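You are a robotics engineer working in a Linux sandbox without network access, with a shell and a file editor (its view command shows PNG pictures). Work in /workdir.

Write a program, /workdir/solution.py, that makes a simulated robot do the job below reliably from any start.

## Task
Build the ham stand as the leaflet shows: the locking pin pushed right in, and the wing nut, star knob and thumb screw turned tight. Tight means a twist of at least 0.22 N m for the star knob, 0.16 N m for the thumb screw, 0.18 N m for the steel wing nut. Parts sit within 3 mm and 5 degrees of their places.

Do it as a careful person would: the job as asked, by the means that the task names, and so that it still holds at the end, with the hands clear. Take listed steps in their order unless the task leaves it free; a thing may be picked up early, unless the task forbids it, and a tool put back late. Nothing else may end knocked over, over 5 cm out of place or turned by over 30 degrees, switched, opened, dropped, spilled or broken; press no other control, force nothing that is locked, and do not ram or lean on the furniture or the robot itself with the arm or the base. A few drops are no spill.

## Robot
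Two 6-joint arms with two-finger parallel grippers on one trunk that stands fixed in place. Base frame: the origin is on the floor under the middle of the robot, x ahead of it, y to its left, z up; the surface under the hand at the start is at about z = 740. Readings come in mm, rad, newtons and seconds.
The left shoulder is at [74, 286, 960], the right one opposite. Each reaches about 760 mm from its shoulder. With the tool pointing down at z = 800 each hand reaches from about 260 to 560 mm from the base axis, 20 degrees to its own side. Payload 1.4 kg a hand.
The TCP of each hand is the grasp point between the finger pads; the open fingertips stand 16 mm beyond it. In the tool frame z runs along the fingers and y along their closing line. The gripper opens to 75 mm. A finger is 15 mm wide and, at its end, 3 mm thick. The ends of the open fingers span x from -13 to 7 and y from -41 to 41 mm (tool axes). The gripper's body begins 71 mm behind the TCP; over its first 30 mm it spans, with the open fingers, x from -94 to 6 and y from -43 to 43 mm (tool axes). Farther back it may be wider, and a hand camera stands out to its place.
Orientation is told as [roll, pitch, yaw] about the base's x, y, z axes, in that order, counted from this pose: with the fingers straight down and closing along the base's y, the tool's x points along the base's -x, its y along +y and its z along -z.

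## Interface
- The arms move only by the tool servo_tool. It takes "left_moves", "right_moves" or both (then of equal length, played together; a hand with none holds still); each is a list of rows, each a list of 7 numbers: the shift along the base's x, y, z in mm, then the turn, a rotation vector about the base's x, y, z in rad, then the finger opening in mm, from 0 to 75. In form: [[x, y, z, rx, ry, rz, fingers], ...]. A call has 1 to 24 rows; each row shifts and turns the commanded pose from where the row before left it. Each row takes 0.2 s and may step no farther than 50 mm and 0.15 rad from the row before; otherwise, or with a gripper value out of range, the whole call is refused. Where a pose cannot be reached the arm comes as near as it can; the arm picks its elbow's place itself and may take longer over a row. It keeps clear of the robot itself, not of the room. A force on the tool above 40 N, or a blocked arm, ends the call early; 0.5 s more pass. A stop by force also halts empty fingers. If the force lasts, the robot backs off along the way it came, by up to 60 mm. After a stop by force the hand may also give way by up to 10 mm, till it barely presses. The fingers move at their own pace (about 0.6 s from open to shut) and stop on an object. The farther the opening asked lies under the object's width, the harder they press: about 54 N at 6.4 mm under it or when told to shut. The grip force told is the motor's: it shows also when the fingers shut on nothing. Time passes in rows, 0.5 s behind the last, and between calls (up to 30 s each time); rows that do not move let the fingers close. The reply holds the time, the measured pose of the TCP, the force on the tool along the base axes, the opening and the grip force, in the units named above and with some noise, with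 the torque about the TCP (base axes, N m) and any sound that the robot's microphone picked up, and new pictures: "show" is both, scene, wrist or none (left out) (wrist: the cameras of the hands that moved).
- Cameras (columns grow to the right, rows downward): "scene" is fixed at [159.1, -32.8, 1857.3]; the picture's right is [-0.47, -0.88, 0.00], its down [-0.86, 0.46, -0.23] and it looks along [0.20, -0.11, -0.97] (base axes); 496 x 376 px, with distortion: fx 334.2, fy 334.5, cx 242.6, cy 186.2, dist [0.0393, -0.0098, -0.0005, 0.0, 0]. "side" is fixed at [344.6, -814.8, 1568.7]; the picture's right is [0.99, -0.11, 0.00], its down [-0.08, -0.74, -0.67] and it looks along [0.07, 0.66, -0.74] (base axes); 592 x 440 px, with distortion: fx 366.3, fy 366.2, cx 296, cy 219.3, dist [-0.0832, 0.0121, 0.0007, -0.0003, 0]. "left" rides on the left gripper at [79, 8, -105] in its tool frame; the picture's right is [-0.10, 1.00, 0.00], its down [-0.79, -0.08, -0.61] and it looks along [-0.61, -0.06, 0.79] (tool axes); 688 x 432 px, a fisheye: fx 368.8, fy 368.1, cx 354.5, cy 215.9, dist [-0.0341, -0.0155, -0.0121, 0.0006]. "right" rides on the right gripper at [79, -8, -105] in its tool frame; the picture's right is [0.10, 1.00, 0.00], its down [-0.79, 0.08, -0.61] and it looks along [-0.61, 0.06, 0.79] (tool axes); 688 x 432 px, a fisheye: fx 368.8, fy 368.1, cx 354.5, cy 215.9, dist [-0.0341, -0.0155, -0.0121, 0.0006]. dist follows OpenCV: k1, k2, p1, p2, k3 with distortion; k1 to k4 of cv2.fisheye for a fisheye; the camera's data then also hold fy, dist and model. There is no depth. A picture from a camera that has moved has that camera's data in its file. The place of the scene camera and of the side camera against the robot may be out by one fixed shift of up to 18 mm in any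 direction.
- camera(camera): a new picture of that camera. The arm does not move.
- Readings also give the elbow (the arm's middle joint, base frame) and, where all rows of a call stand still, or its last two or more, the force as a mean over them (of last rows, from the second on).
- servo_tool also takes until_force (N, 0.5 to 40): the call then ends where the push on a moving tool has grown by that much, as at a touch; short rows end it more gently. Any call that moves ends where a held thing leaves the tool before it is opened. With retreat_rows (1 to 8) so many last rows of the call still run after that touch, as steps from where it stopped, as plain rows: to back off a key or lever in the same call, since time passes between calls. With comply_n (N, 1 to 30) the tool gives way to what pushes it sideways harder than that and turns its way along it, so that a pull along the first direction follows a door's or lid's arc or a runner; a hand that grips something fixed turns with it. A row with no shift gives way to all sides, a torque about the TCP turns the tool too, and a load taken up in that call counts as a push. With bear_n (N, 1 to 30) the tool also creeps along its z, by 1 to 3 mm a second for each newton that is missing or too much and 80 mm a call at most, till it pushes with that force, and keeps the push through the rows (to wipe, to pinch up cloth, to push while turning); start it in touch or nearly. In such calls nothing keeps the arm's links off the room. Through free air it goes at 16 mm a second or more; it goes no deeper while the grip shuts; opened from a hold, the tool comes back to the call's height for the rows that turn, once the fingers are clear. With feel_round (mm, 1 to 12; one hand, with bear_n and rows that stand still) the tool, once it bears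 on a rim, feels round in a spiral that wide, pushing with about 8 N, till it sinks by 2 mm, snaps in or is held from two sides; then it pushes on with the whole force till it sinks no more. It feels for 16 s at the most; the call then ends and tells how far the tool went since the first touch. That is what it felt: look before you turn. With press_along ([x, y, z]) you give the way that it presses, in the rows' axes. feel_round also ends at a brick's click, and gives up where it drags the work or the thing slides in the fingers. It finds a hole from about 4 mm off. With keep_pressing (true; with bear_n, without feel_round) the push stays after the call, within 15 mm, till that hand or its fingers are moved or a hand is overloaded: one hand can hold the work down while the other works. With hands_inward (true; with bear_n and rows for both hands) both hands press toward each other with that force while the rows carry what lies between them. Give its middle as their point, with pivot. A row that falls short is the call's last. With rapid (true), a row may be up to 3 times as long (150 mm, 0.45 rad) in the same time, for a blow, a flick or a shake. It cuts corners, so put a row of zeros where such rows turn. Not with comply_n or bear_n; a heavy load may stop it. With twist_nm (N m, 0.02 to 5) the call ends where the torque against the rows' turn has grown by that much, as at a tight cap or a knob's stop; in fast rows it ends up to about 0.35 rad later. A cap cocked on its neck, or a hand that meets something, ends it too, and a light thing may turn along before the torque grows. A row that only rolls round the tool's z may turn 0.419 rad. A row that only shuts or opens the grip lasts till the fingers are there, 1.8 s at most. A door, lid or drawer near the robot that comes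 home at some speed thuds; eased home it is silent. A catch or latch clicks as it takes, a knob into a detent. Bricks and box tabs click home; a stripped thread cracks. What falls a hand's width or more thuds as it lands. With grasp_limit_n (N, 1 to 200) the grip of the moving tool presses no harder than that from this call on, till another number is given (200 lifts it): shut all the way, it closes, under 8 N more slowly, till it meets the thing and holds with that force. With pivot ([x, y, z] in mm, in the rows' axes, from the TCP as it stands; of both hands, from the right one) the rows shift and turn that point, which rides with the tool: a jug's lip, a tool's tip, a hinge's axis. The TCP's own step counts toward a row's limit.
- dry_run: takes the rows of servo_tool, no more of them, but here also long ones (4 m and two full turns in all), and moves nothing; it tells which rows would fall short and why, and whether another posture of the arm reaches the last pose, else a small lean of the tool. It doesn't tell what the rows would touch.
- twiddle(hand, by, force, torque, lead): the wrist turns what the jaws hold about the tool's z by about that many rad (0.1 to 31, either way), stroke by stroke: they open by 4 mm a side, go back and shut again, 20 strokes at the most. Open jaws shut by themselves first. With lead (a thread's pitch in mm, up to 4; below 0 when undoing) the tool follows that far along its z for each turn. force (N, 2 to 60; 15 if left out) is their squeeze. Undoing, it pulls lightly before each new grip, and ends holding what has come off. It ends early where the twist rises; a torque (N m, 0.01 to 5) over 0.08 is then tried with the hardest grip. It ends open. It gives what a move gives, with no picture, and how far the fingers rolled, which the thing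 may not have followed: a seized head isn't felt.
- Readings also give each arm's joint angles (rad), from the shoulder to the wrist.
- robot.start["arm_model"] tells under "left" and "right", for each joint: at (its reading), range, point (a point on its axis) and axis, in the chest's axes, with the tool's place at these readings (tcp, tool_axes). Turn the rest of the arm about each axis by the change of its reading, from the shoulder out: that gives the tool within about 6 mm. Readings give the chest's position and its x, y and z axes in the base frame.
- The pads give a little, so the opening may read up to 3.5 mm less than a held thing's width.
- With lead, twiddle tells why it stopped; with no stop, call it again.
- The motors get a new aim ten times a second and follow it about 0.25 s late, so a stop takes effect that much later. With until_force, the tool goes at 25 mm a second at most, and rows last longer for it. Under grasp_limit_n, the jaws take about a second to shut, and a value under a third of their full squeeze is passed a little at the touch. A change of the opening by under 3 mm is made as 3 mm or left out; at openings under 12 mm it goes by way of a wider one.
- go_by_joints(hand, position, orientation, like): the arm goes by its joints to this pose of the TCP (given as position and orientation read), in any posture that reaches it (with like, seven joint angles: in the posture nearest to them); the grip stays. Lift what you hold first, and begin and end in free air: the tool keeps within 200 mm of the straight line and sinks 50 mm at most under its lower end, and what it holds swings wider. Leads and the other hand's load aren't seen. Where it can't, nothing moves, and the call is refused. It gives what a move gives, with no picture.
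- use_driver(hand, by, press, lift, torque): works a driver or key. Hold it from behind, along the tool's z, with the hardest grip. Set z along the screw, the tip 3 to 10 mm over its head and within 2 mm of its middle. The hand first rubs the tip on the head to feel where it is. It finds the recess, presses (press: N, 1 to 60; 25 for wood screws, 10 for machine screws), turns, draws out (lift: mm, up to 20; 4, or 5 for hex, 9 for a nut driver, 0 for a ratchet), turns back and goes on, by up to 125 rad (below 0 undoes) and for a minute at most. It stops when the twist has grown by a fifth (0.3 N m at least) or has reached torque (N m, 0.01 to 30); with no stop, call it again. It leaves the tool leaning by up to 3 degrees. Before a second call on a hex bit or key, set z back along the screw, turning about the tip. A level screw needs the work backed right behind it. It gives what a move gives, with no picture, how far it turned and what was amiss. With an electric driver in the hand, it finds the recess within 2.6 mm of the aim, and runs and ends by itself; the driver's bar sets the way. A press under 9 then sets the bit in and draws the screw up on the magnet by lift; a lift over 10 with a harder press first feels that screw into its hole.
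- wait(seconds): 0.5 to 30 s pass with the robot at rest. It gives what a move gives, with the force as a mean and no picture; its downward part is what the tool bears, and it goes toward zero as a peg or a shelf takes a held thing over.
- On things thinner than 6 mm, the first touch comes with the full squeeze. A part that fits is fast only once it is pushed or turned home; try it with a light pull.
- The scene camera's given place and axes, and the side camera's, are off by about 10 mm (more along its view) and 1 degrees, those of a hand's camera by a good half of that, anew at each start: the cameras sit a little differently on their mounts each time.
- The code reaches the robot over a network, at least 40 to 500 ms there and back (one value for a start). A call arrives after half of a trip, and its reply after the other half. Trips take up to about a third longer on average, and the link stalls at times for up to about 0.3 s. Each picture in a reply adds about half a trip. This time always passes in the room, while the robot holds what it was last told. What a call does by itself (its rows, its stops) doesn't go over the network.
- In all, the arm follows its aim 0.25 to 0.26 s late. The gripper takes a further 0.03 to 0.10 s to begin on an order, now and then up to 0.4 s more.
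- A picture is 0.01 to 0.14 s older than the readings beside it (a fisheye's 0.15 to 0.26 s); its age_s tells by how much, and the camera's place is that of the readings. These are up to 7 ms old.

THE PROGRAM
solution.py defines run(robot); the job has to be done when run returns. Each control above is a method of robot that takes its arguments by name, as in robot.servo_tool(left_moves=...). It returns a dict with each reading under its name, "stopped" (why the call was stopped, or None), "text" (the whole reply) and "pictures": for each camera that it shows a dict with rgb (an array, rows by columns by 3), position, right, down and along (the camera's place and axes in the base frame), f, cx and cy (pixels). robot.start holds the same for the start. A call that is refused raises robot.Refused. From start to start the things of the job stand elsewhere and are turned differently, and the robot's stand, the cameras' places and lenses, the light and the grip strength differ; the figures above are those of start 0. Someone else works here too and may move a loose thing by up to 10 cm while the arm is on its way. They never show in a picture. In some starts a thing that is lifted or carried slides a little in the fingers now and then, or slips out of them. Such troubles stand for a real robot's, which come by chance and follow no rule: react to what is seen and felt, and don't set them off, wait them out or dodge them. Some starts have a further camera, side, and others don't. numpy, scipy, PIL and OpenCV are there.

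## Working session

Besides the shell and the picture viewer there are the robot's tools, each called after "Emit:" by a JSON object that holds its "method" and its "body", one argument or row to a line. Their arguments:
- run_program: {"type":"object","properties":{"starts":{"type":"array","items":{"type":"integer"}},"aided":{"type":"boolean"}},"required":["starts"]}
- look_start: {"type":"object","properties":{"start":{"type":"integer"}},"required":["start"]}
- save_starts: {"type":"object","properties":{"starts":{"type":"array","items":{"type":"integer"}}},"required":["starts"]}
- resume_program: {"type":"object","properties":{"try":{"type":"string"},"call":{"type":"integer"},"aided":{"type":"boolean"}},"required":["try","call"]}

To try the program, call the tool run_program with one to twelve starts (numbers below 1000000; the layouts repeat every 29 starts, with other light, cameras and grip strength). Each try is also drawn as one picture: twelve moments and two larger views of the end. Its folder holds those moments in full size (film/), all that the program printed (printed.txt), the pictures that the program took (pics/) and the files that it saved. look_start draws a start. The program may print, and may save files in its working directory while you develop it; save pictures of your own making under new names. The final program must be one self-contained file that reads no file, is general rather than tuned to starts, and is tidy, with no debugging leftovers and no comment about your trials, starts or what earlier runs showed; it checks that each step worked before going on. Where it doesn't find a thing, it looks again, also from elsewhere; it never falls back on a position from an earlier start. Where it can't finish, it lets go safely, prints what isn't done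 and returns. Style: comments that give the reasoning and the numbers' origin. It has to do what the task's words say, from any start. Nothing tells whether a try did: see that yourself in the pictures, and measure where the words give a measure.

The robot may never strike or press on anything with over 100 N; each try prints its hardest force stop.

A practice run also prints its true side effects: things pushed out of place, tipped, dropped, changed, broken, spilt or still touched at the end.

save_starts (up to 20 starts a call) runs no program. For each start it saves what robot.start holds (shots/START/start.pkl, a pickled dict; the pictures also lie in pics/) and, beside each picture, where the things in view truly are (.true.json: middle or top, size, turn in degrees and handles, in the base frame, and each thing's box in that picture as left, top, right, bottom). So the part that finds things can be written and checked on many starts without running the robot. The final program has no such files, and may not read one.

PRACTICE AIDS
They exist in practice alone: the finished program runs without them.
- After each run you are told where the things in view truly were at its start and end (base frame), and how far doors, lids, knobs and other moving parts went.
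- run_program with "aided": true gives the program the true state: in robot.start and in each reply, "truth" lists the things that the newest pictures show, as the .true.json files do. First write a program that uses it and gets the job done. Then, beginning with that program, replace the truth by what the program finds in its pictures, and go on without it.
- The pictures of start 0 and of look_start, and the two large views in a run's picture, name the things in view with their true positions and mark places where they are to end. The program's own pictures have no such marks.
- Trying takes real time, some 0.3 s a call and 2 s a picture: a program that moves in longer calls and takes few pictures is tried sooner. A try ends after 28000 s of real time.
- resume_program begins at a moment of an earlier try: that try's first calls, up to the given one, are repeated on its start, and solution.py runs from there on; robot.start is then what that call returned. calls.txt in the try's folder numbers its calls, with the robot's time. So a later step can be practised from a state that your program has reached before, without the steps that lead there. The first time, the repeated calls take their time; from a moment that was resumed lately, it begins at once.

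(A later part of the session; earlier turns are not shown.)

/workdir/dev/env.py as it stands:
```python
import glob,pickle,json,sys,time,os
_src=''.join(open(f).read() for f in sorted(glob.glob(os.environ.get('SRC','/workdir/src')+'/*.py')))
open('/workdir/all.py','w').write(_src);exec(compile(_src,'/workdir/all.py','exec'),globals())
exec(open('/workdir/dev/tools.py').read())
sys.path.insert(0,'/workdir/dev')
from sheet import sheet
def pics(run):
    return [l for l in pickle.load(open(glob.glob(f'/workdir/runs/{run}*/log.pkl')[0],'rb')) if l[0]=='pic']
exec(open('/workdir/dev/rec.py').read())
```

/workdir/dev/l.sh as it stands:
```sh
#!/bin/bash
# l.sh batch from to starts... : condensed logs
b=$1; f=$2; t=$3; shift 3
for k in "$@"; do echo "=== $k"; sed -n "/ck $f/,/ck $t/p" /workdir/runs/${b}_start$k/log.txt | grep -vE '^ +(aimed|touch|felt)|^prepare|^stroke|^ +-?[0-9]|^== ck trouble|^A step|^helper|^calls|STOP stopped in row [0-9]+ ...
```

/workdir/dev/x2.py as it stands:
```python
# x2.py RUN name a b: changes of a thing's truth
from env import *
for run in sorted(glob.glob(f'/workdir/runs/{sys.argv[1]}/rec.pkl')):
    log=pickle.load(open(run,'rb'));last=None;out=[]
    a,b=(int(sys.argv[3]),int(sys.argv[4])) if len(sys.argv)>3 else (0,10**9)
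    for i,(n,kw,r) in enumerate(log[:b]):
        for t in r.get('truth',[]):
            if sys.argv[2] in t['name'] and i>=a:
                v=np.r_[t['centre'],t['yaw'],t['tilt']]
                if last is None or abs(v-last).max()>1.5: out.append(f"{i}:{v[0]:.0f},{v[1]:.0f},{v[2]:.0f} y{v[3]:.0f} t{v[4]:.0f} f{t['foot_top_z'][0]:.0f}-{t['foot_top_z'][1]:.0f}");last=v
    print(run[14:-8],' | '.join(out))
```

```bash
cd /workdir; export OMP_NUM_THREADS=1; W=150 dev/l.sh 070 hover3 begin4 112 115 118 122 | sed 's/locking pin in board//; s/confirm locking pin/conf/' | cut -c1-130
```

```text
=== 112
[525] t=1481  hover3 call 525
enter 0 -0.9 4.5  [146. -78.  41.] yaw 0 tilt 1 770 793.0]
enter 1 -2.0 6.0  [153. -80.  44.] yaw 0 tilt 1 772 796.0]
enter 2 3.9 2.6  [150. -74.  43.] yaw 0 tilt 1 771 794.0]
sink 0 [49.7  3.5] lowest 27.263157894736842  [150. -68.  43.] yaw 0 tilt 0 772 795.0]
sink 0 [41.4  4. ] lowest 27.263157894736842  [150. -60.  43.] yaw 0 tilt 1 772 795.0]
sink 0 [35.6  3.7] lowest 27.263157894736842  [150. -54.  43.] yaw 1 tilt 1 772 795.0]
sink 0 [26.8  2.8] lowest 27.263157894736842  [150. -46.  43.] yaw 1 tilt 1 772 795.0]
[580] t=1582  [150. -46.  43.] yaw 1 tilt 3 770 796.0] placed3 call 580
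  push 34.1 15.4 [-1.9  3.4  2.3]
  push 15.4 4.0 [-8.9  8.8  6.6]
  push 4.0 -1.1 [-10.5  10.8   8.1]
inspect locking pin 2 2 [8.4 0.3]  [150. -25.  44.] yaw -1 tilt 45 767 800.0]
[597] TROUBLE the locking pin is not home attempt
confirm board 2 2 [290.1  -8.7]
inspect locking pin 1 2 [9.  0.5]  [150. -25.  44.] yaw -1 tilt 45 767 800.0]
inspect locking pin 3 4 [8.3 1.1]  [150. -25.  44.] yaw -1 tilt 45 767 800.0]
inspect locking pin 2 2 [6.9 1.7]  [150. -25.  44.] yaw -1 tilt 45 767 800.0]
  push 13.6 -1.6 [-6.6  5.5  4. ]
inspect locking pin 2 2 [-1.3  2.1]  [150. -18.  44.] yaw 0 tilt 37 767 800.0]
[636] t=1865  begin4 call 636
=== 115
[601] t=1663  hover3 call 601
enter 0 6.1 2.0  [150.3 -70.7  45. ] yaw -178 tilt 99 772 797.0]
sink 0 [30.2  2. ] lowest 31.157894736842106  [150.5 -45.6  45. ] yaw -177 tilt 98 772 797.0]
[625] t=1700  [149.6 -45.7  43. ] yaw -167 tilt 105 767 798.0] placed3 call 625
[626] TROUBLE the left arm has no room where it is to go route < travel < go < push < finish < attempt
confirm board 2 2 [244.9  -8.9]
inspect locking pin 2 2 [30.4  1.4]  [149.6 -45.7  43. ] yaw -167 tilt 105 767 798.0]
inspect locking pin 2 2 [30.7  1.6]  [149.6 -45.7  43. ] yaw -167 tilt 105 767 798.0]
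  push 35.0 12.0 [-2.4  3.7  1.2]
  push 12.0 -12.6 [-2.8  4.2  2.2]
back off [-0.549]
inspect locking pin 2 2 [3.1 2.8]  [150.7 -19.5  44. ] yaw -174 tilt 109 769 799.0]
[666] TROUBLE the locking pin is not home attempt
confirm board 2 2 [294.4  -6.6]
inspect locking pin 2 2 [3.  2.5]  [150.7 -19.5  44. ] yaw -174 tilt 109 769 799.0]
inspect locking pin 2 2 [3.7 2.4]  [150.7 -19.5  44. ] yaw -174 tilt 109 769 799.0]
  push 10.6 -0.1 [-5.5 -1.5  0.2]
  push -0.1 -0.9 [-3.  -0.2 -1.9]
  push -0.9 -0.8 [-3.1 -0.9 -1.6]
inspect locking pin 2 2 [0.6 2.2]  [149.5 -16.6  44. ] yaw -174 tilt 105 769 798.0]
[709] t=2052  begin4 call 709
=== 118
[602] t=1620  hover3 call 602
enter 0 2.3 1.3  [149.8 -76.6  44. ] yaw 1 tilt 20 769 799.0]
enter 0 5.0 0.8  [150.2 -73.6  43. ] yaw 1 tilt 19 768 797.0]
sink 0 [35.4  0.5] lowest 37.0  [150.9 -54.5  43. ] yaw 1 tilt 19 767 798.0]
[626] t=1664  [149.9 -54.4  42. ] yaw 2 tilt 16 765 799.0] placed3 call 626
[627] TROUBLE the right arm has no room where it is to go route < travel < go < push < finish < attempt
recover left [-0.    -0.024  0.028 -0.023 -0.012  0.028]
confirm board 2 2 [230.7 -33.3]
inspect locking pin 2 2 [36.8  1.9]  [149.9 -54.4  42. ] yaw 2 tilt 16 765 799.0]
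inspect locking pin 2 2 [37.2  1.6]  [149.9 -54.4  42. ] yaw 2 tilt 16 765 799.0]
  push 45.9 28.5 [-2.5 -0.4  0.6]
  push 28.5 11.8 [-1.5 -0.9  0.4]
  push 11.8 0.3 [-3.6 -1.5  1. ]
  push 0.3 0.2 [-4.3 -1.2  1.5]
inspect locking pin 2 2 [-0.6  2.2]  [149.8 -19.   44. ] yaw 0 tilt 15 769 798.0]
  swing -3.7 2.5 [ 6.7 -1.9  0.4] [ 0.2 -2.4  0.5 -0.1 -0.6  0.1]
  swing -7.4 2.5 [ 6.2 -2.3  1.1] [ 0.1 -4.4  0.6 -0.4 -0.8  0.3]
  swing -11.0 2.5 [ 6.7 -5.3  2.6] [-0.3 -6.5  0.7 -0.7 -1.1  0.1]
  swing -12.7 2.5 [ 5.2 -8.5  1.1] [-0.5 -5.9  1.  -1.2 -1.2  0. ]
confirm board 2 2 [287.1 -27.1]
[691] t=1913  begin4 call 691
=== 122
[714] t=2097  hover3 call 714
enter 0 1.4 3.3  [148.4 -77.4  43. ] yaw -147 tilt 90 772 794.0]
enter 1 3.0 3.1  [149.6 -76.6  43. ] yaw -104 tilt 90 771 794.0]
enter 1 0.9 2.0  [149.6 -76.6  43. ] yaw -104 tilt 90 771 794.0]
enter 2 2.0 4.0  [145.3 -77.7  45. ] yaw -169 tilt 90 774 796.0]
enter 2 -0.2 8.2  [144.3 -77.4  40. ] yaw 111 tilt 90 768 792.0]
enter 3 1.0 6.0  [145.3 -77.7  42. ] yaw 133 tilt 90 771 793.0]
enter 4 8.8 2.2  [150.2 -69.6  43. ] yaw -74 tilt 90 771 795.0]
sink 0 [1. 1.] lowest 0.0  [149.8 -18.2  44. ] yaw 117 tilt 91 772 796.0]
[801] t=2236  [149.8 -18.2  44. ] yaw -140 tilt 91 772 796.0] placed3 call 801
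inspect locking pin 2 2 [4.2 0.6]  [149.8 -18.2  44. ] yaw -140 tilt 91 772 796.0]
[809] TROUBLE the locking pin is not home attempt
confirm board 2 2 [250.1 -15.4]
inspect locking pin 2 2 [1.  0.1]  [149.8 -18.2  44. ] yaw -140 tilt 91 772 796.0]
  swing -3.0 2.5 [ 6.1  0.  -0.2] [ 0.3 -1.5  2.5 -0.1 -0.7 -0.8]
  swing -6.3 2.5 [ 6.4 -0.2  0.1] [ 0.2 -1.5  2.1 -0.2 -0.4 -0.7]
  swing -9.8 2.5 [5.9 0.2 0. ] [ 0.  -0.1  2.4 -0.3 -0.2 -0.7]
  swing -13.2 2.5 [ 6.5 -0.4 -0.1] [-0.   0.4  2.3 -0.4 -0.4 -0.7]
confirm board 2 2 [208.1  10.4]
[850] t=2373  begin4 call 850
```

```bash
cd /workdir; export OMP_NUM_THREADS=1; W=150 dev/l.sh 070 begin1 hover1 115 118 121 114 116 117 119 120 122 131 112| sed 's/wing nut//; s/confirm/c/; s/ < .*//' | grep -v "recover\|board" | cut -c1-90 | tr '\n' ';' | sed 's/===/\n===/g'; echo; python dev/x2.py 070_start115 "wing nut" 100 290 | cut -c1-700;  python dev/x2.py 070_start118 "wing nut" 100 200 | cut -c1-700
```

```text
=== 115;[127] t=776  begin1 call 127;c 2 2 [17.7];leg 7.2 right w 36 skew 0.21 spot 0.0 1.0 0.0;[145] TROUBLE the grip on the is 0.0 mm wide close_on;back off [-1.462];c 2 2 [25.7];leg 8.5 left w 35.4 skew 0.21 spot 0.3 1.0 0.0;c 2 2 [27.5];leg 4.7 left w 35.4 spot 0.0 0.4 0.9;  [200] STOP stopped in row 2 (left hand): the held thing left the tool; the commanded pos;[202] TROUBLE the grip on the is 0.0 mm wide close_on;back off [-1.584];c 2 2 [23.5];leg 4.8 left w 35.4 spot 0.0 0.4 0.9;c 2 2 [9.7];leg 0.4 left w 36 direct;[260] t=1078  hover1 call 260;
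=== 118;[126] t=688  begin1 call 126;c 2 2 [20.8];leg 7.0 right w 36 spot 0.0 1.0 0.0;c 2 2 [20.];leg 4.8 right w 35.4 spot 0.0 0.4 0.9;  [179] STOP stopped in row 7 (right hand): the held thing left the tool; the commanded po;[181] TROUBLE the has shifted in the hand feel;c 2 2 [10.8];leg 0.4 left w 36 direct;[214] t=897  hover1 call 214;
=== 121;[129] t=776  begin1 call 129;c 2 2 [22.4];leg 6.6 right w 36 spot 0.0 1.0 0.0;c 2 2 [33.2];leg 4.7 right w 35.4 spot 0.0 0.4 0.9;  [177] STOP stopped in row 8 (right hand): the held thing left the tool; the commanded po;[179] TROUBLE the has shifted in the hand feel;c 2 2 [13.2];leg 0.6 right w 36 direct;[211] t=992  hover1 call 211;
=== 114;[164] t=846  begin1 call 164;c 2 2 [24.6];leg 6.8 left w 36 spot 0.0 1.0 0.0;c 2 2 [28.1];leg 4.6 left w 35.4 spot 0.0 0.2 1.0;c 2 2 [13.6];leg 0.4 left w 36 direct;[233] t=995  hover1 call 233;
=== 116;[125] t=778  begin1 call 125;c 2 2 [4.5];leg 6.7 right w 36 spot 0.0 1.0 0.0;c 2 2 [19.];leg 4.6 right w 35.4 spot 0.0 0.2 1.0;c 2 2 [4.8];leg 0.3 right w 36 direct;[194] t=962  hover1 call 194;
=== 117;[147] t=757  begin1 call 147;c 2 2 [32.1];leg 3.9 left w 36 spot 0.0 0.4 0.9;c 2 2 [15.2];leg 0.3 left w 36 direct;[191] t=856  hover1 call 191;
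=== 119;[107] t=701  begin1 call 107;c 2 2 [9.5];leg 4.1 right w 36 spot 0.0 0.4 0.9;c 2 2 [16.1];leg 0.4 left w 36 direct;[159] t=801  hover1 call 159;
=== 120;[152] t=822  begin1 call 152;c 2 2 [21.6];leg 4.4 right w 36 spot 0.0 0.4 0.9;blocked [-2.5 -1.8 -3.7 -0.4 -0.1 -0.6] [ 3.  1. -1.];c 2 2 [12.9];leg 0.4 left w 36 direct;[199] t=924  hover1 call 199;
=== 122;[162] t=891  begin1 call 162;c 2 2 [26.4];leg 7.8 right w 35.4 spot -0.3 1.0 0.0;c 2 2 [15.4];leg 7.1 right w 36 spot 0.0 1.0 0.0;c 2 2 [17.9];leg 7.1 left w 36 spot 0.0 1.0 0.0;c 2 2 [34.2];leg 4.7 left w 35.4 spot 0.0 0.4 0.9;c 2 2 [11.9];leg 0.4 left w 36 direct;[280] t=1147  hover1 call 280;
=== 131;[106] t=738  begin1 call 106;c 2 2 [26.2];leg 6.6 left w 36 spot 0.0 1.0 0.0;c 2 2 [13.];leg 4.8 right w 35.4 spot 0.0 0.4 0.9;c 2 2 [3.3];leg 0.4 right w 36 direct;[178] t=924  hover1 call 178;
=== 112;[101] t=691  begin1 call 101;c 2 2 [23.3];leg 4.1 right w 36 spot 0.0 0.4 0.9;c 2 2 [14.1];leg 3.4 right w 35.4 direct;[172] t=858  hover1 call 172;
070_start115 100:267,143,747 y-31 t90 f740-754 | 145:261,169,747 y-140 t90 f735-759 | 171:265,170,747 y-141 t90 f736-759 | 172:266,169,791 y-141 t90 f780-803 | 174:388,136,907 y-112 t123 f893-920 | 175:410,273,818 y-6 t97 f802-833 | 176:380,341,791 y15 t93 f778-804 | 178:379,340,755 y14 t93 f743-768 | 179:382,341,755 y14 t93 f742-768 | 180:381,340,747 y15 t94 f735-760 | 182:381,340,747 y16 t90 f735-759 | 200:402,391,747 y-10 t90 f735-759 | 229:404,390,747 y-10 t91 f735-759 | 230:405,391,793 y-10 t91 f781-805 | 232:402,408,792 y-135 t25 f776-808 | 233:408,409,797 y-144 t22 f785-810 | 235:405,409,762 y-144 t22 f749-775 | 236:407,410,758 y-144 t22 f745-772 | 237:410,412,762 y-144 t22 f749-775 |
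070_start118 100:238,-30,747 y-108 t90 f740-754 | 139:238,-34,747 y-106 t90 f740-755 | 140:237,-35,792 y-106 t90 f785-800 | 142:363,-314,835 y-55 t109 f824-847 | 143:318,-451,793 y-27 t94 f784-801 | 145:314,-451,757 y-27 t94 f749-766 | 146:318,-453,757 y-26 t95 f748-765 | 147:320,-454,748 y-28 t95 f739-756 | 149:318,-452,747 y-28 t90 f735-759 | 167:319,-452,793 y-28 t90 f780-805 | 169:499,-160,901 y88 t50 f880-922 | 170:296,212,824 y170 t29 f809-838 | 171:267,222,782 y175 t32 f768-795 | 173:275,228,762 y175 t31 f748-775 | 174:275,227,759 y175 t31 f745-772 | 176:275,226,756 y175 t31 f743-770 | 177:275,227,758 y175 t31 f745-772 | 178:275,226,756 y175 t31 f742-769 | 179:274,210,753 y-105 t44 f7
```

```bash
cd /workdir; export OMP_NUM_THREADS=1; W=150 dev/l.sh 070 begin2 begin3 131 | sed 's/upright in board//; s/ < .*//' | cut -c1-100;  for s in 112 114 115 116 117 118 119 120 121 122; do W=150 dev/l.sh 070 hover2 placed2 $s | grep "^enter\|^sink" | sed 's/upright in board.*yaw/y/; s/ [0-9]* [0-9.]*]$//' | tr '\n' ';'; echo; done | cut -c1-300
```

```text
=== 131
[646] t=1565  begin2 call 646
confirm upright 3 3 [144.9 137.3]
leg upright 3.3 left w 30 spot 0.0 0.0 1.0
confirm upright 3 3 [135.8 131.4]
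leg upright 0.2 left w 30 direct
[702] t=1670  hover2 call 702
enter 0 2.5 2.1  [148.1  -0.8 154. ] yaw -179 tilt 1 801 987.0]
enter 0 2.8 5.4  [149.2  -1.8 154. ] yaw -178 tilt 1 801 986.0]
enter 1 2.9 6.8  [147.9   4.2 157. ] yaw -177 tilt 1 804 990.0]
enter 2 2.6 7.4  [141.1  -1.1 157. ] yaw -174 tilt 1 804 990.0]
enter 3 0.1 0.4  [142.2  -2.  157. ] yaw -180 tilt 0 804 989.0]
enter 4 0.0 4.5  [143.9   4.  157. ] yaw -180 tilt 1 804 989.0]
enter 5 3.1 2.3  [148.2  -1.8 153. ] yaw -180 tilt 1 800 986.0]
sink 0 [36.3  2. ] lowest 0.0  [147.2  -3.9 153. ] yaw -180 tilt 2 800 987.0]
sink 1 [37.9  1.6] lowest 0.0  [146.3  -5.9 155. ] yaw -180 tilt 3 802 989.0]
sink 2 [40.9  9.1] lowest 0.0  [144.3  -6.  157. ] yaw -180 tilt 2 804 990.0]
sink 3 [40.1 10.9] lowest 0.0  [144.4  -8.  157. ] yaw -180 tilt 3 803 990.0]
sink 4 [40.1  9. ] lowest 0.0  [145.3  -6.9 157. ] yaw -180 tilt 3 803 990.0]
[804] TROUBLE the upright does not go home sink
confirm board 2 2 [200.7 -13.8]
confirm upright 3 3 [124.  118.1]
leg upright 0.6 left w 30 direct
[856] t=1952  hover2 call 856
enter 0 2.5 1.6  [150.    1.2 153. ] yaw -180 tilt 1 800 986.0]
enter 0 2.3 3.0  [150.1   0.2 153. ] yaw -180 tilt 1 801 986.0]
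enter 1 2.4 1.0  [148.    3.2 155. ] yaw -180 tilt 1 802 988.0]
enter 1 4.2 1.2  [147.    2.1 154. ] yaw -180 tilt 1 801 987.0]
sink 0 [34.8  3.2] lowest 0.0  [146.1   1.1 153. ] yaw -180 tilt 2 800 987.0]
sink 1 [35.5  2.9] lowest 0.0  [147.1   0.1 154. ] yaw -180 tilt 2 801 987.0]
sink 2 [36.   2.8] lowest 0.0  [147.1  -0.9 154. ] yaw -180 tilt 1 801 987.0]
sink 3 [37.4  4.1] lowest 0.0  [147.1   0.1 155. ] yaw -180 tilt 2 802 988.0]
sink 4 [38.1  8.3] lowest 0.0  [147.2  -2.9 156. ] yaw -180 tilt 3 803 989.0]
[905] TROUBLE the upright does not go home sink
confirm board 2 2 [252.5  -6.8]
confirm upright 3 3 [143.8 139.3]
leg upright 0.5 right w 30 direct
[956] t=2129  hover2 call 956
enter 0 4.4 1.6  [151.    1.3 154. ] yaw -180 tilt 1 801 987.0]
sink 0 [4.8 3.2] lowest 0.0  [151.    1.3 120. ] yaw -180 tilt 1 767 952.0]
sink 0 [2.5 2.5] lowest 0.0  [150.1   0.2 117. ] yaw 179 tilt 0 765 950.0]
sink 0 [1.6 3.5] lowest 0.0  [150.1  -0.8 117. ] yaw 179 tilt 0 764 950.0]
[985] t=2186  [149.1   0.2 116. ] yaw -180 tilt 0 764 949.0] placed2 call 985
inspect upright 2 2 [-0.7  1.6]  [149.1   0.2 116. ] yaw -180 tilt 0 764 949.0]
[992] t=2204  begin3 call 992
enter 0 3.2 4.2 y -180 tilt 2;enter 0 4.8 3.8 y -180 tilt 1;sink 0 [-0.4  2.8] lowest 0.0 y -180 tilt 0;
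enter 0 4.9 2.3 y 0 tilt 0;sink 0 [0.3 2.4] lowest 0.0 y 0 tilt 1;
enter 0 15.6 0.7 y -180 tilt 2;sink 0 [1.2 0.6] lowest 0.0 y -180 tilt 0;
enter 0 3.6 3.1 y 0 tilt 0;sink 0 [-1.9  1.1] lowest 0.0 y 0 tilt 0;
enter 0 3.1 1.1 y -180 tilt 1;sink 0 [1.2 0.7] lowest 0.0 y -180 tilt 0;
enter 0 13.9 1.2 y -1 tilt 1;sink 0 [1.5 1.9] lowest 0.0 y -1 tilt 1;
enter 0 5.4 0.6 y -180 tilt 1;sink 0 [-0.4  0.6] lowest 0.0 y -180 tilt 0;
enter 0 -3.9 4.9 y -2 tilt 3;enter 1 -0.7 1.3 y -2 tilt 1;enter 2 -1.7 8.5 y -2 tilt 1;enter 3 -1.7 10.9 y -2 tilt 2;enter 4 -4.2 7.6 y -1 tilt 1;enter 5 -0.2 1.4 y 1 tilt 2;enter 6 -0.9 4.7 y -1 tilt 1;enter 7 16.8 0.5 y -1 tilt 1;sink 0 [17.1  0.4] lowest 0.0 y -1 tilt 1;sink 0 [17.   0.1] lowest 
enter 0 8.9 3.4 y -179 tilt 1;sink 0 [23.5  3.2] lowest 0.0 y -179 tilt 1;sink 0 [2.1 4. ] lowest 0.0 y -179 tilt 0;
enter 0 4.0 2.3 y 0 tilt 2;sink 0 [13.5  2. ] lowest 0.0 y 0 tilt 2;sink 0 [10.7  1. ] lowest 0.0 y 0 tilt 2;sink 0 [4.3 2.4] lowest 0.0 y 0 tilt 0;sink 0 [0.4 1.9] lowest 0.0 y 0 tilt 1;
```

```bash
cd /workdir; wc -l src/*.py; diff -rq src old/src_070; cat src/a_geometry.py src/b_parts.py
```

```text
   262 src/a_geometry.py
   244 src/b_parts.py
   156 src/c_vision.py
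   127 src/d_belief.py
   395 src/e_arm.py
   254 src/f_bench.py
   460 src/g_search.py
   214 src/h_plans.py
   147 src/i_hands.py
   357 src/j_fitting.py
   112 src/k_threads.py
    94 src/l_job.py
  2822 total
import contextlib
import functools
import itertools

import cv2
import numpy as np
from numpy.lib.stride_tricks import sliding_window_view
from scipy.linalg import block_diag
from scipy.ndimage import maximum_filter
from scipy.spatial import ConvexHull
from scipy.spatial.distance import cdist
from scipy.spatial.transform import Rotation


class Trouble(Exception):
    """A step did not work."""


# ------------------------------------------------------------------ geometry
# Lengths are in mm, angles in rad. A pose is a 4 x 4 matrix; a twist is a
# shift followed by a rotation vector.

DEG = np.pi / 180
X, Y, Z = np.eye(3)


def rot(vector):
    """Rotation matrix of a rotation vector."""
    return cv2.Rodrigues(np.asarray(vector, float))[0]


def rotvec(matrix):
    return Rotation.from_matrix(matrix[:3, :3]).as_rotvec()


def pose(place=(0, 0, 0), turn=None):
    out = np.eye(4)
    out[:3, 3] = place
    if turn is not None:
        out[:3, :3] = turn if np.ndim(turn) == 2 else rot(turn)
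    return out


def yawed(angle, place=(0, 0, 0)):
    return pose(place, angle * Z)


def inv(a):
    return np.linalg.inv(a)


def apply(a, points):
    """Moves points by a pose, or by each of a stack of poses."""
    shift = a[..., :3, 3] if a.ndim == 2 else a[..., None, :3, 3]
    return np.asarray(points, float) @ np.swapaxes(a[..., :3, :3], -1, -2) + shift


def from_twist(twist):
    return pose(twist[:3], twist[3:])


def to_twist(a):
    return np.r_[a[:3, 3], rotvec(a)]


def adjoint(a):
    """Carries a small twist from the frame a into the frame that a is given in."""
    out = np.kron(np.eye(2), a[:3, :3])
    out[:3, 3:] = np.cross(a[:3, 3], a[:3, :3].T).T
    return out


def shifted(a, shift):
    """The pose moved along the base's axes."""
    return pose(shift) @ a


def turned(a, point, vector):
    """The pose turned about a point, both given in the base frame."""
    return pose(point, vector) @ pose(-np.asarray(point, float)) @ a


def between(a, b, share):
    """Straight line for the place, even turn for the axes."""
    turn = rot(share * rotvec(b[:3, :3] @ a[:3, :3].T))
    return pose(a[:3, 3] + share * (b[:3, 3] - a[:3, 3]), turn @ a[:3, :3])


def apart(a, b):
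    """Distance and angle between two poses."""
    return norm(a[:3, 3] - b[:3, 3]), norm(rotvec(a[:3, :3].T @ b[:3, :3]))


def norm(vector):
    return float(np.linalg.norm(vector))


def unit(vector):
    return vector / (np.linalg.norm(vector, axis=-1, keepdims=True) + 1e-12)


def wrap(angle, period=2 * np.pi):
    return (angle + period / 2) % period - period / 2


def heading(vector):
    return float(np.arctan2(vector[1], vector[0]))


class Solid:
    """A convex body, the hull of some points, less convex holes.

    A smooth one shows only its silhouette.
    """

    def __init__(self, points, holes=(), smooth=False):
        self.points, self.holes, self.smooth = np.asarray(points, float), holes, smooth
        hull = ConvexHull(self.points)
        first = np.unique(hull.equations.round(4) + 0.0, axis=0, return_index=True)[1]
        self.planes = hull.equations[first]
        self.edges = []
        for i, (corners, neighbours) in enumerate(zip(hull.simplices, hull.neighbors)):
            for k, j in enumerate(neighbours):
                n1, n2 = hull.equations[i, :3], hull.equations[j, :3]
                if i < j and n1 @ n2 < 0.9999:
                    self.edges.append((*np.delete(corners, k), n1, n2))

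    def span(self, eye, rays, grow):
        """Where the rays eye + t * ray enter and leave the hull."""
        height = self.planes[:, :3] @ eye + self.planes[:, 3] - grow
        rate = rays @ self.planes[:, :3].T + 1e-12
        t = -height / rate
        return (np.where(rate < 0, t, 0).max(axis=1).clip(0),
                np.where(rate > 0, t, 1).min(axis=1).clip(max=1))

    def hides(self, eye, rays, grow):
        enter, leave = self.span(eye, rays, grow)
        hit = enter < leave
        for hole in self.holes:
            index = np.flatnonzero(hit)
            a, b = hole.span(eye, rays[index], 0.1)
            hit[index[(a <= enter[index]) & (b >= leave[index])]] = False
        return hit

    def distance(self, points):
        """A lower bound of the distance to the hull; negative inside."""
        return (points @ self.planes[:, :3].T + self.planes[:, 3]).max(axis=-1)

    def gap(self, points):
        """The same, but a point in a hole is outside."""
        return np.max([self.distance(points)] + [-hole.distance(points) for hole in self.holes], axis=0)


class Model:
    """Solids in one frame, with points spread along their edges."""

    def __init__(self, solids, step=2.0):
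        self.solids = solids
        rows = []
        for solid in solids:
            for body in (solid, *solid.holes):
                for i, j, n1, n2 in body.edges:
                    a, b = body.points[i], body.points[j]
                    crease = n1 @ n2 < np.cos(35 * DEG) and not solid.smooth
                    if crease or body is solid:
                        count = max(1, round(norm(b - a) / step))
                        for share in (np.arange(count) + 0.5) / count:
                            rows.append([*(a + share * (b - a)), *unit(b - a), *n1, *n2,
                                         crease, body is not solid, norm(b - a) / count])
        rows = np.array(rows).reshape(-1, 15)
        self.points, self.tangents, self.n1, self.n2 = np.split(rows[:, :12], 4, axis=1)
        self.crease, self.of_hole, self.length = rows[:, 12] > 0, rows[:, 13] > 0, rows[:, 14]
        # Where two solids meet flush, one face of the edge is buried and no edge shows.
        def buried(direction):
            return self.distance(self.points + 0.2 * direction) < 0
        across = unit(self.n1 - self.n2)
        self.seam = (buried(across) | buried(-across)) & ~buried(self.n1 + self.n2) & ~self.of_hole
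        corners = np.vstack([solid.points for solid in solids])
        self.corners = corners[ConvexHull(corners).vertices]
        self.middle = (corners.min(axis=0) + corners.max(axis=0)) / 2
        self.radius = np.linalg.norm(corners - self.middle, axis=1).max()

    def hides(self, eye, points, grow=-0.15):
        hidden = np.zeros(len(points), bool)
        rays = points - eye
        # Only rays that pass through the bounding sphere can be blocked.
        t = (rays @ (self.middle - eye) / (rays ** 2).sum(axis=1)).clip(0, 1)
        near = np.linalg.norm(eye + t[:, None] * rays - self.middle, axis=1) < self.radius + 3
        for solid in self.solids:
            index = np.flatnonzero(near & ~hidden)
            if len(index):
                hidden[index] = solid.hides(eye, rays[index], grow)
        return hidden

    def outline(self, eye):
        """Indices of the edge points that show as an edge from the eye."""
        sight = eye - self.points
        front1, front2 = (self.n1 * sight).sum(axis=1) > 0, (self.n2 * sight).sum(axis=1) > 0
        index = np.flatnonzero((self.of_hole | (front1 != front2) | (self.crease & front1)) & ~self.seam)
        return index[~self.hides(eye, self.points[index])]

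    def distance(self, points):
        return np.min([solid.distance(points) for solid in self.solids], axis=0)

    def gap(self, points):
        return np.min([solid.gap(points) for solid in self.solids], axis=0)


class Group:
    """Models that move as one, each given with its pose."""

    def __init__(self, parts):
        self.parts = parts
        self.points = np.vstack([apply(where, model.points) for model, where in parts])
        self.tangents = np.vstack([model.tangents @ where[:3, :3].T for model, where in parts])
        self.length = np.concatenate([model.length for model, _ in parts])

    def outline(self, eye):
        shown, first = [], 0
        for model, where in self.parts:
            index = first + model.outline(apply(inv(where), eye))
            for other, back in ((other, inv(there)) for other, there in self.parts if other is not model):
                index = index[~other.hides(apply(back, eye), apply(back, self.points[index]), -0.3)]
            shown.append(index)
            first += len(model.points)
        return np.concatenate(shown)


def box(x, y, z):
    return np.array(list(itertools.product(x, y, z)), float)


def rounded(corners, radius):
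    """Points of a box, given by its corners, with rounded edges."""
    ways = unit(box((0, 1), (0, 1), (0, 1))[1:])
    return np.vstack([corner + np.sign(corner - corners.mean(axis=0)) * radius * (ways - 1) for corner in corners])


def both(half):
    return -half, half


def lathe(profile, centre=(0, 0), sides=24):
    """Points of a round body along z, from (radius, z) pairs."""
    angles = np.arange(sides) * 2 * np.pi / sides
    return np.array([[centre[0] + r * np.cos(a), centre[1] + r * np.sin(a), z]
                     for r, z in profile for a in angles])


def along_x(points):
    """Lays a body that was built along z along x."""
    return points[:, [2, 0, 1]]


def along_y(points):
    """Lays a body that was built along z along y."""
    return points[:, [0, 2, 1]]


def plate(outline, y):
    """A flat piece from its (x, z) outline and its span in y."""
    return np.array([[x, side, z] for x, z in outline for side in y], float)


# ------------------------------------------------------------------ the parts
# All sizes were measured on close pictures of the parts, to about 0.3 mm.

TABLE = 740.0
HALF_TURN = yawed(np.pi)
UPRIGHT = np.eye(4)


def on_table(model, where):
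    return shifted(where, Z * (TABLE - apply(where, model.corners)[:, 2].min()))


class Kind:
    """What is known of a part before it is seen.

    rests: the ways it can lie on the table; stands: the ways to put it down, if these are others;
    perches: the ways it stands in the holder.
    same: turns that leave it as it is; alike: turns that change it little.
    pinches: (middle, closing line, width) of the places to take it by, then any points that the pads must cover.
    weight: in N, from its volume; the arms' sag under it agrees.
    """

    def __init__(self, name, colour, solids, step, rests=(UPRIGHT,), stands=(), perches=(),
                 same=(), alike=(), pinches=(), weight=0.0):
        self.name, self.colour, self.model, self.weight = name, colour, Model(solids, step), weight
        self.same, self.alike, self.pinches = [np.eye(4), *same], [np.eye(4), *alike], pinches
        self.rests = [on_table(self.model, rest) for rest in rests]
        self.stands = [on_table(self.model, stand @ turn) for stand in stands or rests for turn in self.same]
        self.perches = [pose(Z * (TABLE + height)) for height in perches]
        cells = np.unique((self.model.points / 5).round(), axis=0, return_index=True)[1]
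        self.skin, self.small = self.model.points[cells], bool(self.model.radius < 60)
        # Points all over its surface, a fifteenth of its radius apart.
        step = self.model.radius / 15
        grid = self.model.middle + step * box(*[range(-15, 16)] * 3)
        self.cloud = grid[abs(self.model.gap(grid) + 0.25 * step) < 0.6 * step]
        self.normals = unit(np.transpose([self.model.gap(self.cloud + 0.3 * axis) - self.model.gap(self.cloud - 0.3 * axis)
                                          for axis in (X, Y, Z)]))

    def settled(self, where):
        """The rest that it falls to when it is let go at a pose."""
        up = max((where[:3, :3] @ (rest @ turn)[2, :3] for rest in self.rests for turn in self.same), key=lambda up: up[2])
        fall = unit(np.cross(up, Z)) * np.arccos(min(up[2], 1))
        return on_table(self.model, turned(where, apply(where, self.model.middle), fall))


def lying(axis, degrees=90):
    return pose(turn=axis * degrees * DEG)


def mirrored(outline):
    return [(-x, z) for x, z in outline]


def bore(radius, z, centre=(0, 0)):
    return lathe([(radius, z[0]), (radius, z[1])], centre, 16)


def make_board():
    """Origin on the table under its middle, x toward the socket."""
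    tray = Solid(box((-25, 95.3), both(46.1), (23.8, 24)))  # only its rim shows
    cross = [Solid(along_y(bore(4.6, (15.3 * side, 34.8 * side), (150, 44.5)))) for side in (-1, 1)]
    mortise = Solid(box((134.7, 165.3), both(15.3), (24, 64)))
    return Kind("board", "wood", [
        Solid(box(both(200), both(80), (6, 24)), [tray]),
        Solid(box((115.2, 184.8), both(34.8), (24, 64)), [mortise, *cross]),
        Solid(lathe([(4, 24), (4, 32), (3, 33)], (-150, 0), 16)),
        Solid(lathe([(3.2, 24), (3.2, 40.5), (1.7, 42)], (-68, 0), 16)),
    ], 3.0, rests=[], perches=[0], alike=[HALF_TURN])


def make_rest():
    """Origin under the peg hole, x along the tail."""
    solids = [Solid(box((-30, 100), both(20), (0, 3)), [Solid(bore(4.1, (0, 3))), Solid(bore(3.2, (0, 3), (82, 0)))])]
    wing = np.array([(-30, 20, 15), (22.2, 20, 15), (-22, 58.2, 48.2), (14, 58.2, 48.2)])
    for side in (-1, 1):
        solids.append(Solid(box((-30, 51.5), (17 * side, 20 * side), (3, 15.8))))
        solids.append(Solid(np.vstack([wing, wing + (0, -2.1, 2.1)]) * (1, side, 1)))
        solids.append(Solid(lathe([(2.3, 3), (2.3, 17), (0.3, 23)], (18 * side, 0), 10), smooth=True))
    pinches = [((x, 0, 9), Y, 40) for x in (34, 44)]
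    pinches += [((-2, 44 * side, 37.3), unit(np.array([0, -33.2 * side, 38.2])), 3) for side in (-1, 1)]
    return Kind("spiked rest", "steel", solids, 2.0, pinches=pinches, weight=2.3)


def make_nut():
    """Origin under the hub, wings along x.

    On its side it rolls at a touch, by 17 degrees, till one wing is down, or it nods onto both. Set on the
    rim of its base it rights itself.
    """
    wing = [(5, 1.3), (11.3, 4), (18, 12.3), (17.2, 18.8), (13.7, 21), (10.3, 20.3), (5, 9.7)]
    rolls = [yawed(side * 17 * DEG) for side in (-1, 1)]
    pinches = [((0, 0, 15), X, 36), ((-13, 0, 15), Y, 3.4), ((13, 0, 15), Y, 3.4)]
    pinches += [((0, 0, 13.5), roll[:3, 0], 35.4, (18, 0, 13.5), (-18, 0, 13.5)) for roll in rolls]
    return Kind("wing nut", "steel", [
        Solid(lathe([(6.8, 0), (6.6, 10)], sides=20), [Solid(bore(3, (0, 10)))]),
        Solid(plate(wing, both(1.7))), Solid(plate(mirrored(wing), both(1.7))),
    ], 1.0, rests=[lying(X), UPRIGHT, lying(X, 114), *(lying(X) @ roll for roll in rolls)],
        stands=[UPRIGHT, lying(X, 12), lying(X, 23), lying(X), *(lying(X) @ roll for roll in rolls)],
        same=[HALF_TURN], pinches=pinches, weight=0.2)


def make_upright():
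    """Origin under its foot, the cross hole along y."""
    return Kind("upright", "wood", [
        Solid(np.vstack([box(both(13), both(13), (0,)), box(both(15), both(15), (4, 150))]),
              [Solid(along_y(bore(4.5, both(15), (0, 20.3))))]),
        Solid(np.vstack([box(both(9), both(9), (150, 165.5)), box(both(7), both(7), (169,))])),
        Solid(lathe([(3.5, 169), (3.5, 184), (2.5, 185)], sides=16)),
    ], 2.0, rests=[UPRIGHT, lying(X), lying(Y)], same=[HALF_TURN], alike=[yawed(90 * DEG)],
        pinches=[((0, 0, z), axis, 30) for z in (135, 100, 65) for axis in (X, Y)], weight=1.1)


def make_pin():
    """Origin where the shaft leaves the head, the shaft along y."""
    return Kind("locking pin", "wood", [
        Solid(rounded(box(both(10.6), (-25.7, 0), both(10.6)), 2.5), smooth=True),
        Solid(along_y(lathe([(3.7, 0), (3.7, 58.8), (2.2, 60.3)], sides=16)), smooth=True),
    ], 1.5, same=[lying(Y, angle) for angle in (90, 180, 270)],
        pinches=[((0, y, 0), axis, 21.6) for axis in (X, Z) for y in (-13, -19)]
        + [((0, y, 0), rot(roll * DEG * Y) @ X, 7.6) for y in (10, 20) for roll in (-36, -24, 0, 24, 36)], weight=0.1)


def make_arm():
    """Origin under the big hole, the small one toward -x."""
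    holes = [Solid(box(both(9.1), both(9.1), (0, 20))), Solid(box((-86.1, -73.9), both(6.1), (0, 20)))]
    return Kind("wooden arm", "wood", [Solid(box((-105, 25), both(20), (0, 20)), holes)], 2.0,
                same=[pose((0, 0, 20), np.pi * X)], alike=[yawed(np.pi, (-80, 0, 0))],
                pinches=[((x, 0, 10), Y, 40) for x in (-20, -45, -90)] + [((x, 0, 10), Z, 20) for x in (-40, -95)],
                weight=0.75)


def make_knob():
    """Origin under the hub. Its lobes are rounded, so only their silhouette counts; the pads hold it best by two lobes' tips."""
    lobe = np.array([[r * np.cos(a * DEG), side * r * np.sin(a * DEG), 0]
                     for r, a in ((20.3, 4), (19.3, 12), (16.7, 32)) for side in (-1, 1)] + [[-3, 0, 0]])
    lobe = np.vstack([lobe + 9.5 * Z, lobe + 19.8 * Z, 0.75 * lobe + 23 * Z])
    turns = [yawed(angle * DEG) for angle in range(0, 360, 60)]
    solids = [Solid(lathe([(14.3, 0), (14.3, 9.5)]), smooth=True)]
    solids += [Solid(apply(turn, lobe), smooth=True) for turn in turns]
    return Kind("star knob", "dark", solids, 1.5, same=turns[1:], alike=[yawed(30 * DEG)],
                pinches=[((0, 0, 14), turn[:3, 0], 37.6) for turn in turns[:3]], weight=0.3)


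def make_ring():
    """Origin on top of the square peg, the ring's axis along x."""
    def hoop(radius):
        return along_x(lathe([(radius, -11), (radius, 11)], (0, 42), 48))
    band = [((0, 33.7 * np.sin(a), 42 + 33.7 * np.cos(a)), X, 22) for a in np.array([0, 50, -50, 90, -90]) * DEG]
    return Kind("hoof ring", "steel", [
        Solid(hoop(35.5), [Solid(hoop(32))]),
        Solid(box(both(11), both(9.4), (74, 86)), [Solid(bore(3.8, (76, 86)))]),
        Solid(box(both(11), both(11), (0, 8.3))),
        Solid(np.vstack([box(both(6), both(6), (-14.5, 0)), box(both(4), both(4), (-18,))])),
    ], 2.0, rests=[lying(Y)], perches=[45], same=[HALF_TURN], pinches=[*band, ((0, 0, 81), Y, 18.8)], weight=2.2)


def make_screw():
    """Origin at the tip, the paddle along x."""
    paddle = [(8.4, 44), (17, 52), (17, 60.7), (15.5, 63.3), (12, 65)]
    return Kind("thumb screw", "steel", [
        Solid(lathe([(2.9, 0), (3.65, 1), (3.65, 38)], sides=16)),
        Solid(lathe([(8.1, 38), (8.1, 44)], sides=20)),
        Solid(plate(paddle + mirrored(paddle), both(2.2))),
    ], 1.2, rests=[lying(X), UPRIGHT], stands=[lying(X)], perches=[7], same=[HALF_TURN],
        pinches=[((0, 0, 56), X, 34), ((0, 0, 56), Y, 4.4), ((0, 0, 29), X, 7.3), ((0, 0, 18), X, 7.3), ((0, 0, 32.5), Z, 65)],
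        weight=0.45)


def make_holder():
    holes = [Solid(box((-81, -49), both(16), (5, 45))), Solid(bore(4.4, (7, 45), (70, 0)))]
    return Kind("holder", "wood", [Solid(box(both(95), both(40), (0, 45)), holes)], 3.0, alike=[HALF_TURN])


def make_leaflet():
    """An A3 sheet. Origin in the middle of its lower edge; it leans back along y by 35 degrees."""
    foot, top = box(both(210), (0, 195), (0,)), box(both(210), (170, 195), (243,))
    return Kind("leaflet", "steel", [Solid(np.vstack([foot, top]))], 8.0)


BOARD, REST, NUT, POST, PIN = make_board(), make_rest(), make_nut(), make_upright(), make_pin()
ARM, KNOB, RING, SCREW = make_arm(), make_knob(), make_ring(), make_screw()
HOLDER, LEAFLET = make_holder(), make_leaflet()

# ------------------------------------------------------------------ the hand
# A finger, measured on its silhouette: at each z of the tool its back edge
# and its thickness. Its front edge is straight, at x = 7, and its inner face
# draws back by 3 mm from tip to root.

FINGER_Z = np.array([16, 4.4, -10.2, -52.2])
FINGER_BACK = np.array([-3.4, -16.7, -29, -63.6])
FINGER_THICK = np.array([2.5, 4.4, 6.4, 21.5])


def finger_faces(z):
    """y of the inner and the outer face of a shut finger."""
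    inner = 3.07 * (16 - z) / 70 - 0.15
    return inner, inner + np.interp(-z, -FINGER_Z, FINGER_THICK)


@functools.lru_cache(maxsize=None)
def fingers(opening):
    solids = []
    for side in (-1, 1):
        levels = [box((back, 6.9), side * (opening / 2 + np.array(finger_faces(z))), (z,))
                  for z, back in zip(FINGER_Z, FINGER_BACK)]
        solids += [Solid(np.vstack(levels[:3]), smooth=True), Solid(np.vstack(levels[2:]), smooth=True)]
    return Model(solids)


PALM = Model([Solid(box((-94, 9), both(66), (-100, -50)))], 50)


@functools.lru_cache(maxsize=None)
def hand_body(opening):
    """The hand as an obstacle to the other one: fingers, their roots, palm and motors, camera."""
    return Model([*fingers(opening).solids, Solid(box((-97, 9), both(max(opening / 2 + 26, 46)), (-100, -48))),
                  Solid(lathe([(34, -100), (34, -200)], (-44, 0), 8)), Solid(box((-15, 103), both(25), (-130, -96)))], 50)


@functools.lru_cache(maxsize=None)
def hand_balls(opening):
    """Balls (x, y, z, radius) that cover the hand, finest at the fingertips."""
    balls = []
    for z in (16, 12, 8, 3, -3, -10, -20, -30, -41):
        back = np.interp(-z, -FINGER_Z, FINGER_BACK)
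        for x in np.linspace(back, 7, int((7 - back) / (5 if z > -12 else 12)) + 2):
            balls += [(x, side * (opening / 2 + y), z, 0) for y in finger_faces(z) for side in (-1, 1)]
    balls += [(x, side * (opening / 2 + y), -57, 8)                    # the fingers' roots
              for x in np.linspace(-87, 0, 7) for y in (10, 17) for side in (-1, 1)]
    balls += [(x, y, -80, 17) for x in (-78, -55, -33, -10) for y in (-28, 0, 28)]
    balls += [(-44, 0, z, 32) for z in (-115, -145)]                   # the motors
    balls += [(x, 0, -121, 7) for x in (0, 20, 40, 60)]                # the camera's rod
    balls += [(86, y, -113, 17) for y in (-8, 8)]                      # the camera
    balls = np.array(balls)
    # The hand's turn is less sure than its place, so the balls grow toward the wrist.
    balls[:, 3] += 0.03 * (16 - balls[:, 2])
    return balls


def hand_heights(tool, opening):
    """The lowest z of each of these balls; the first 32 make the fingertips."""
    return hand_balls(opening) @ (*tool[2, :3], -1) + tool[2, 3]
```

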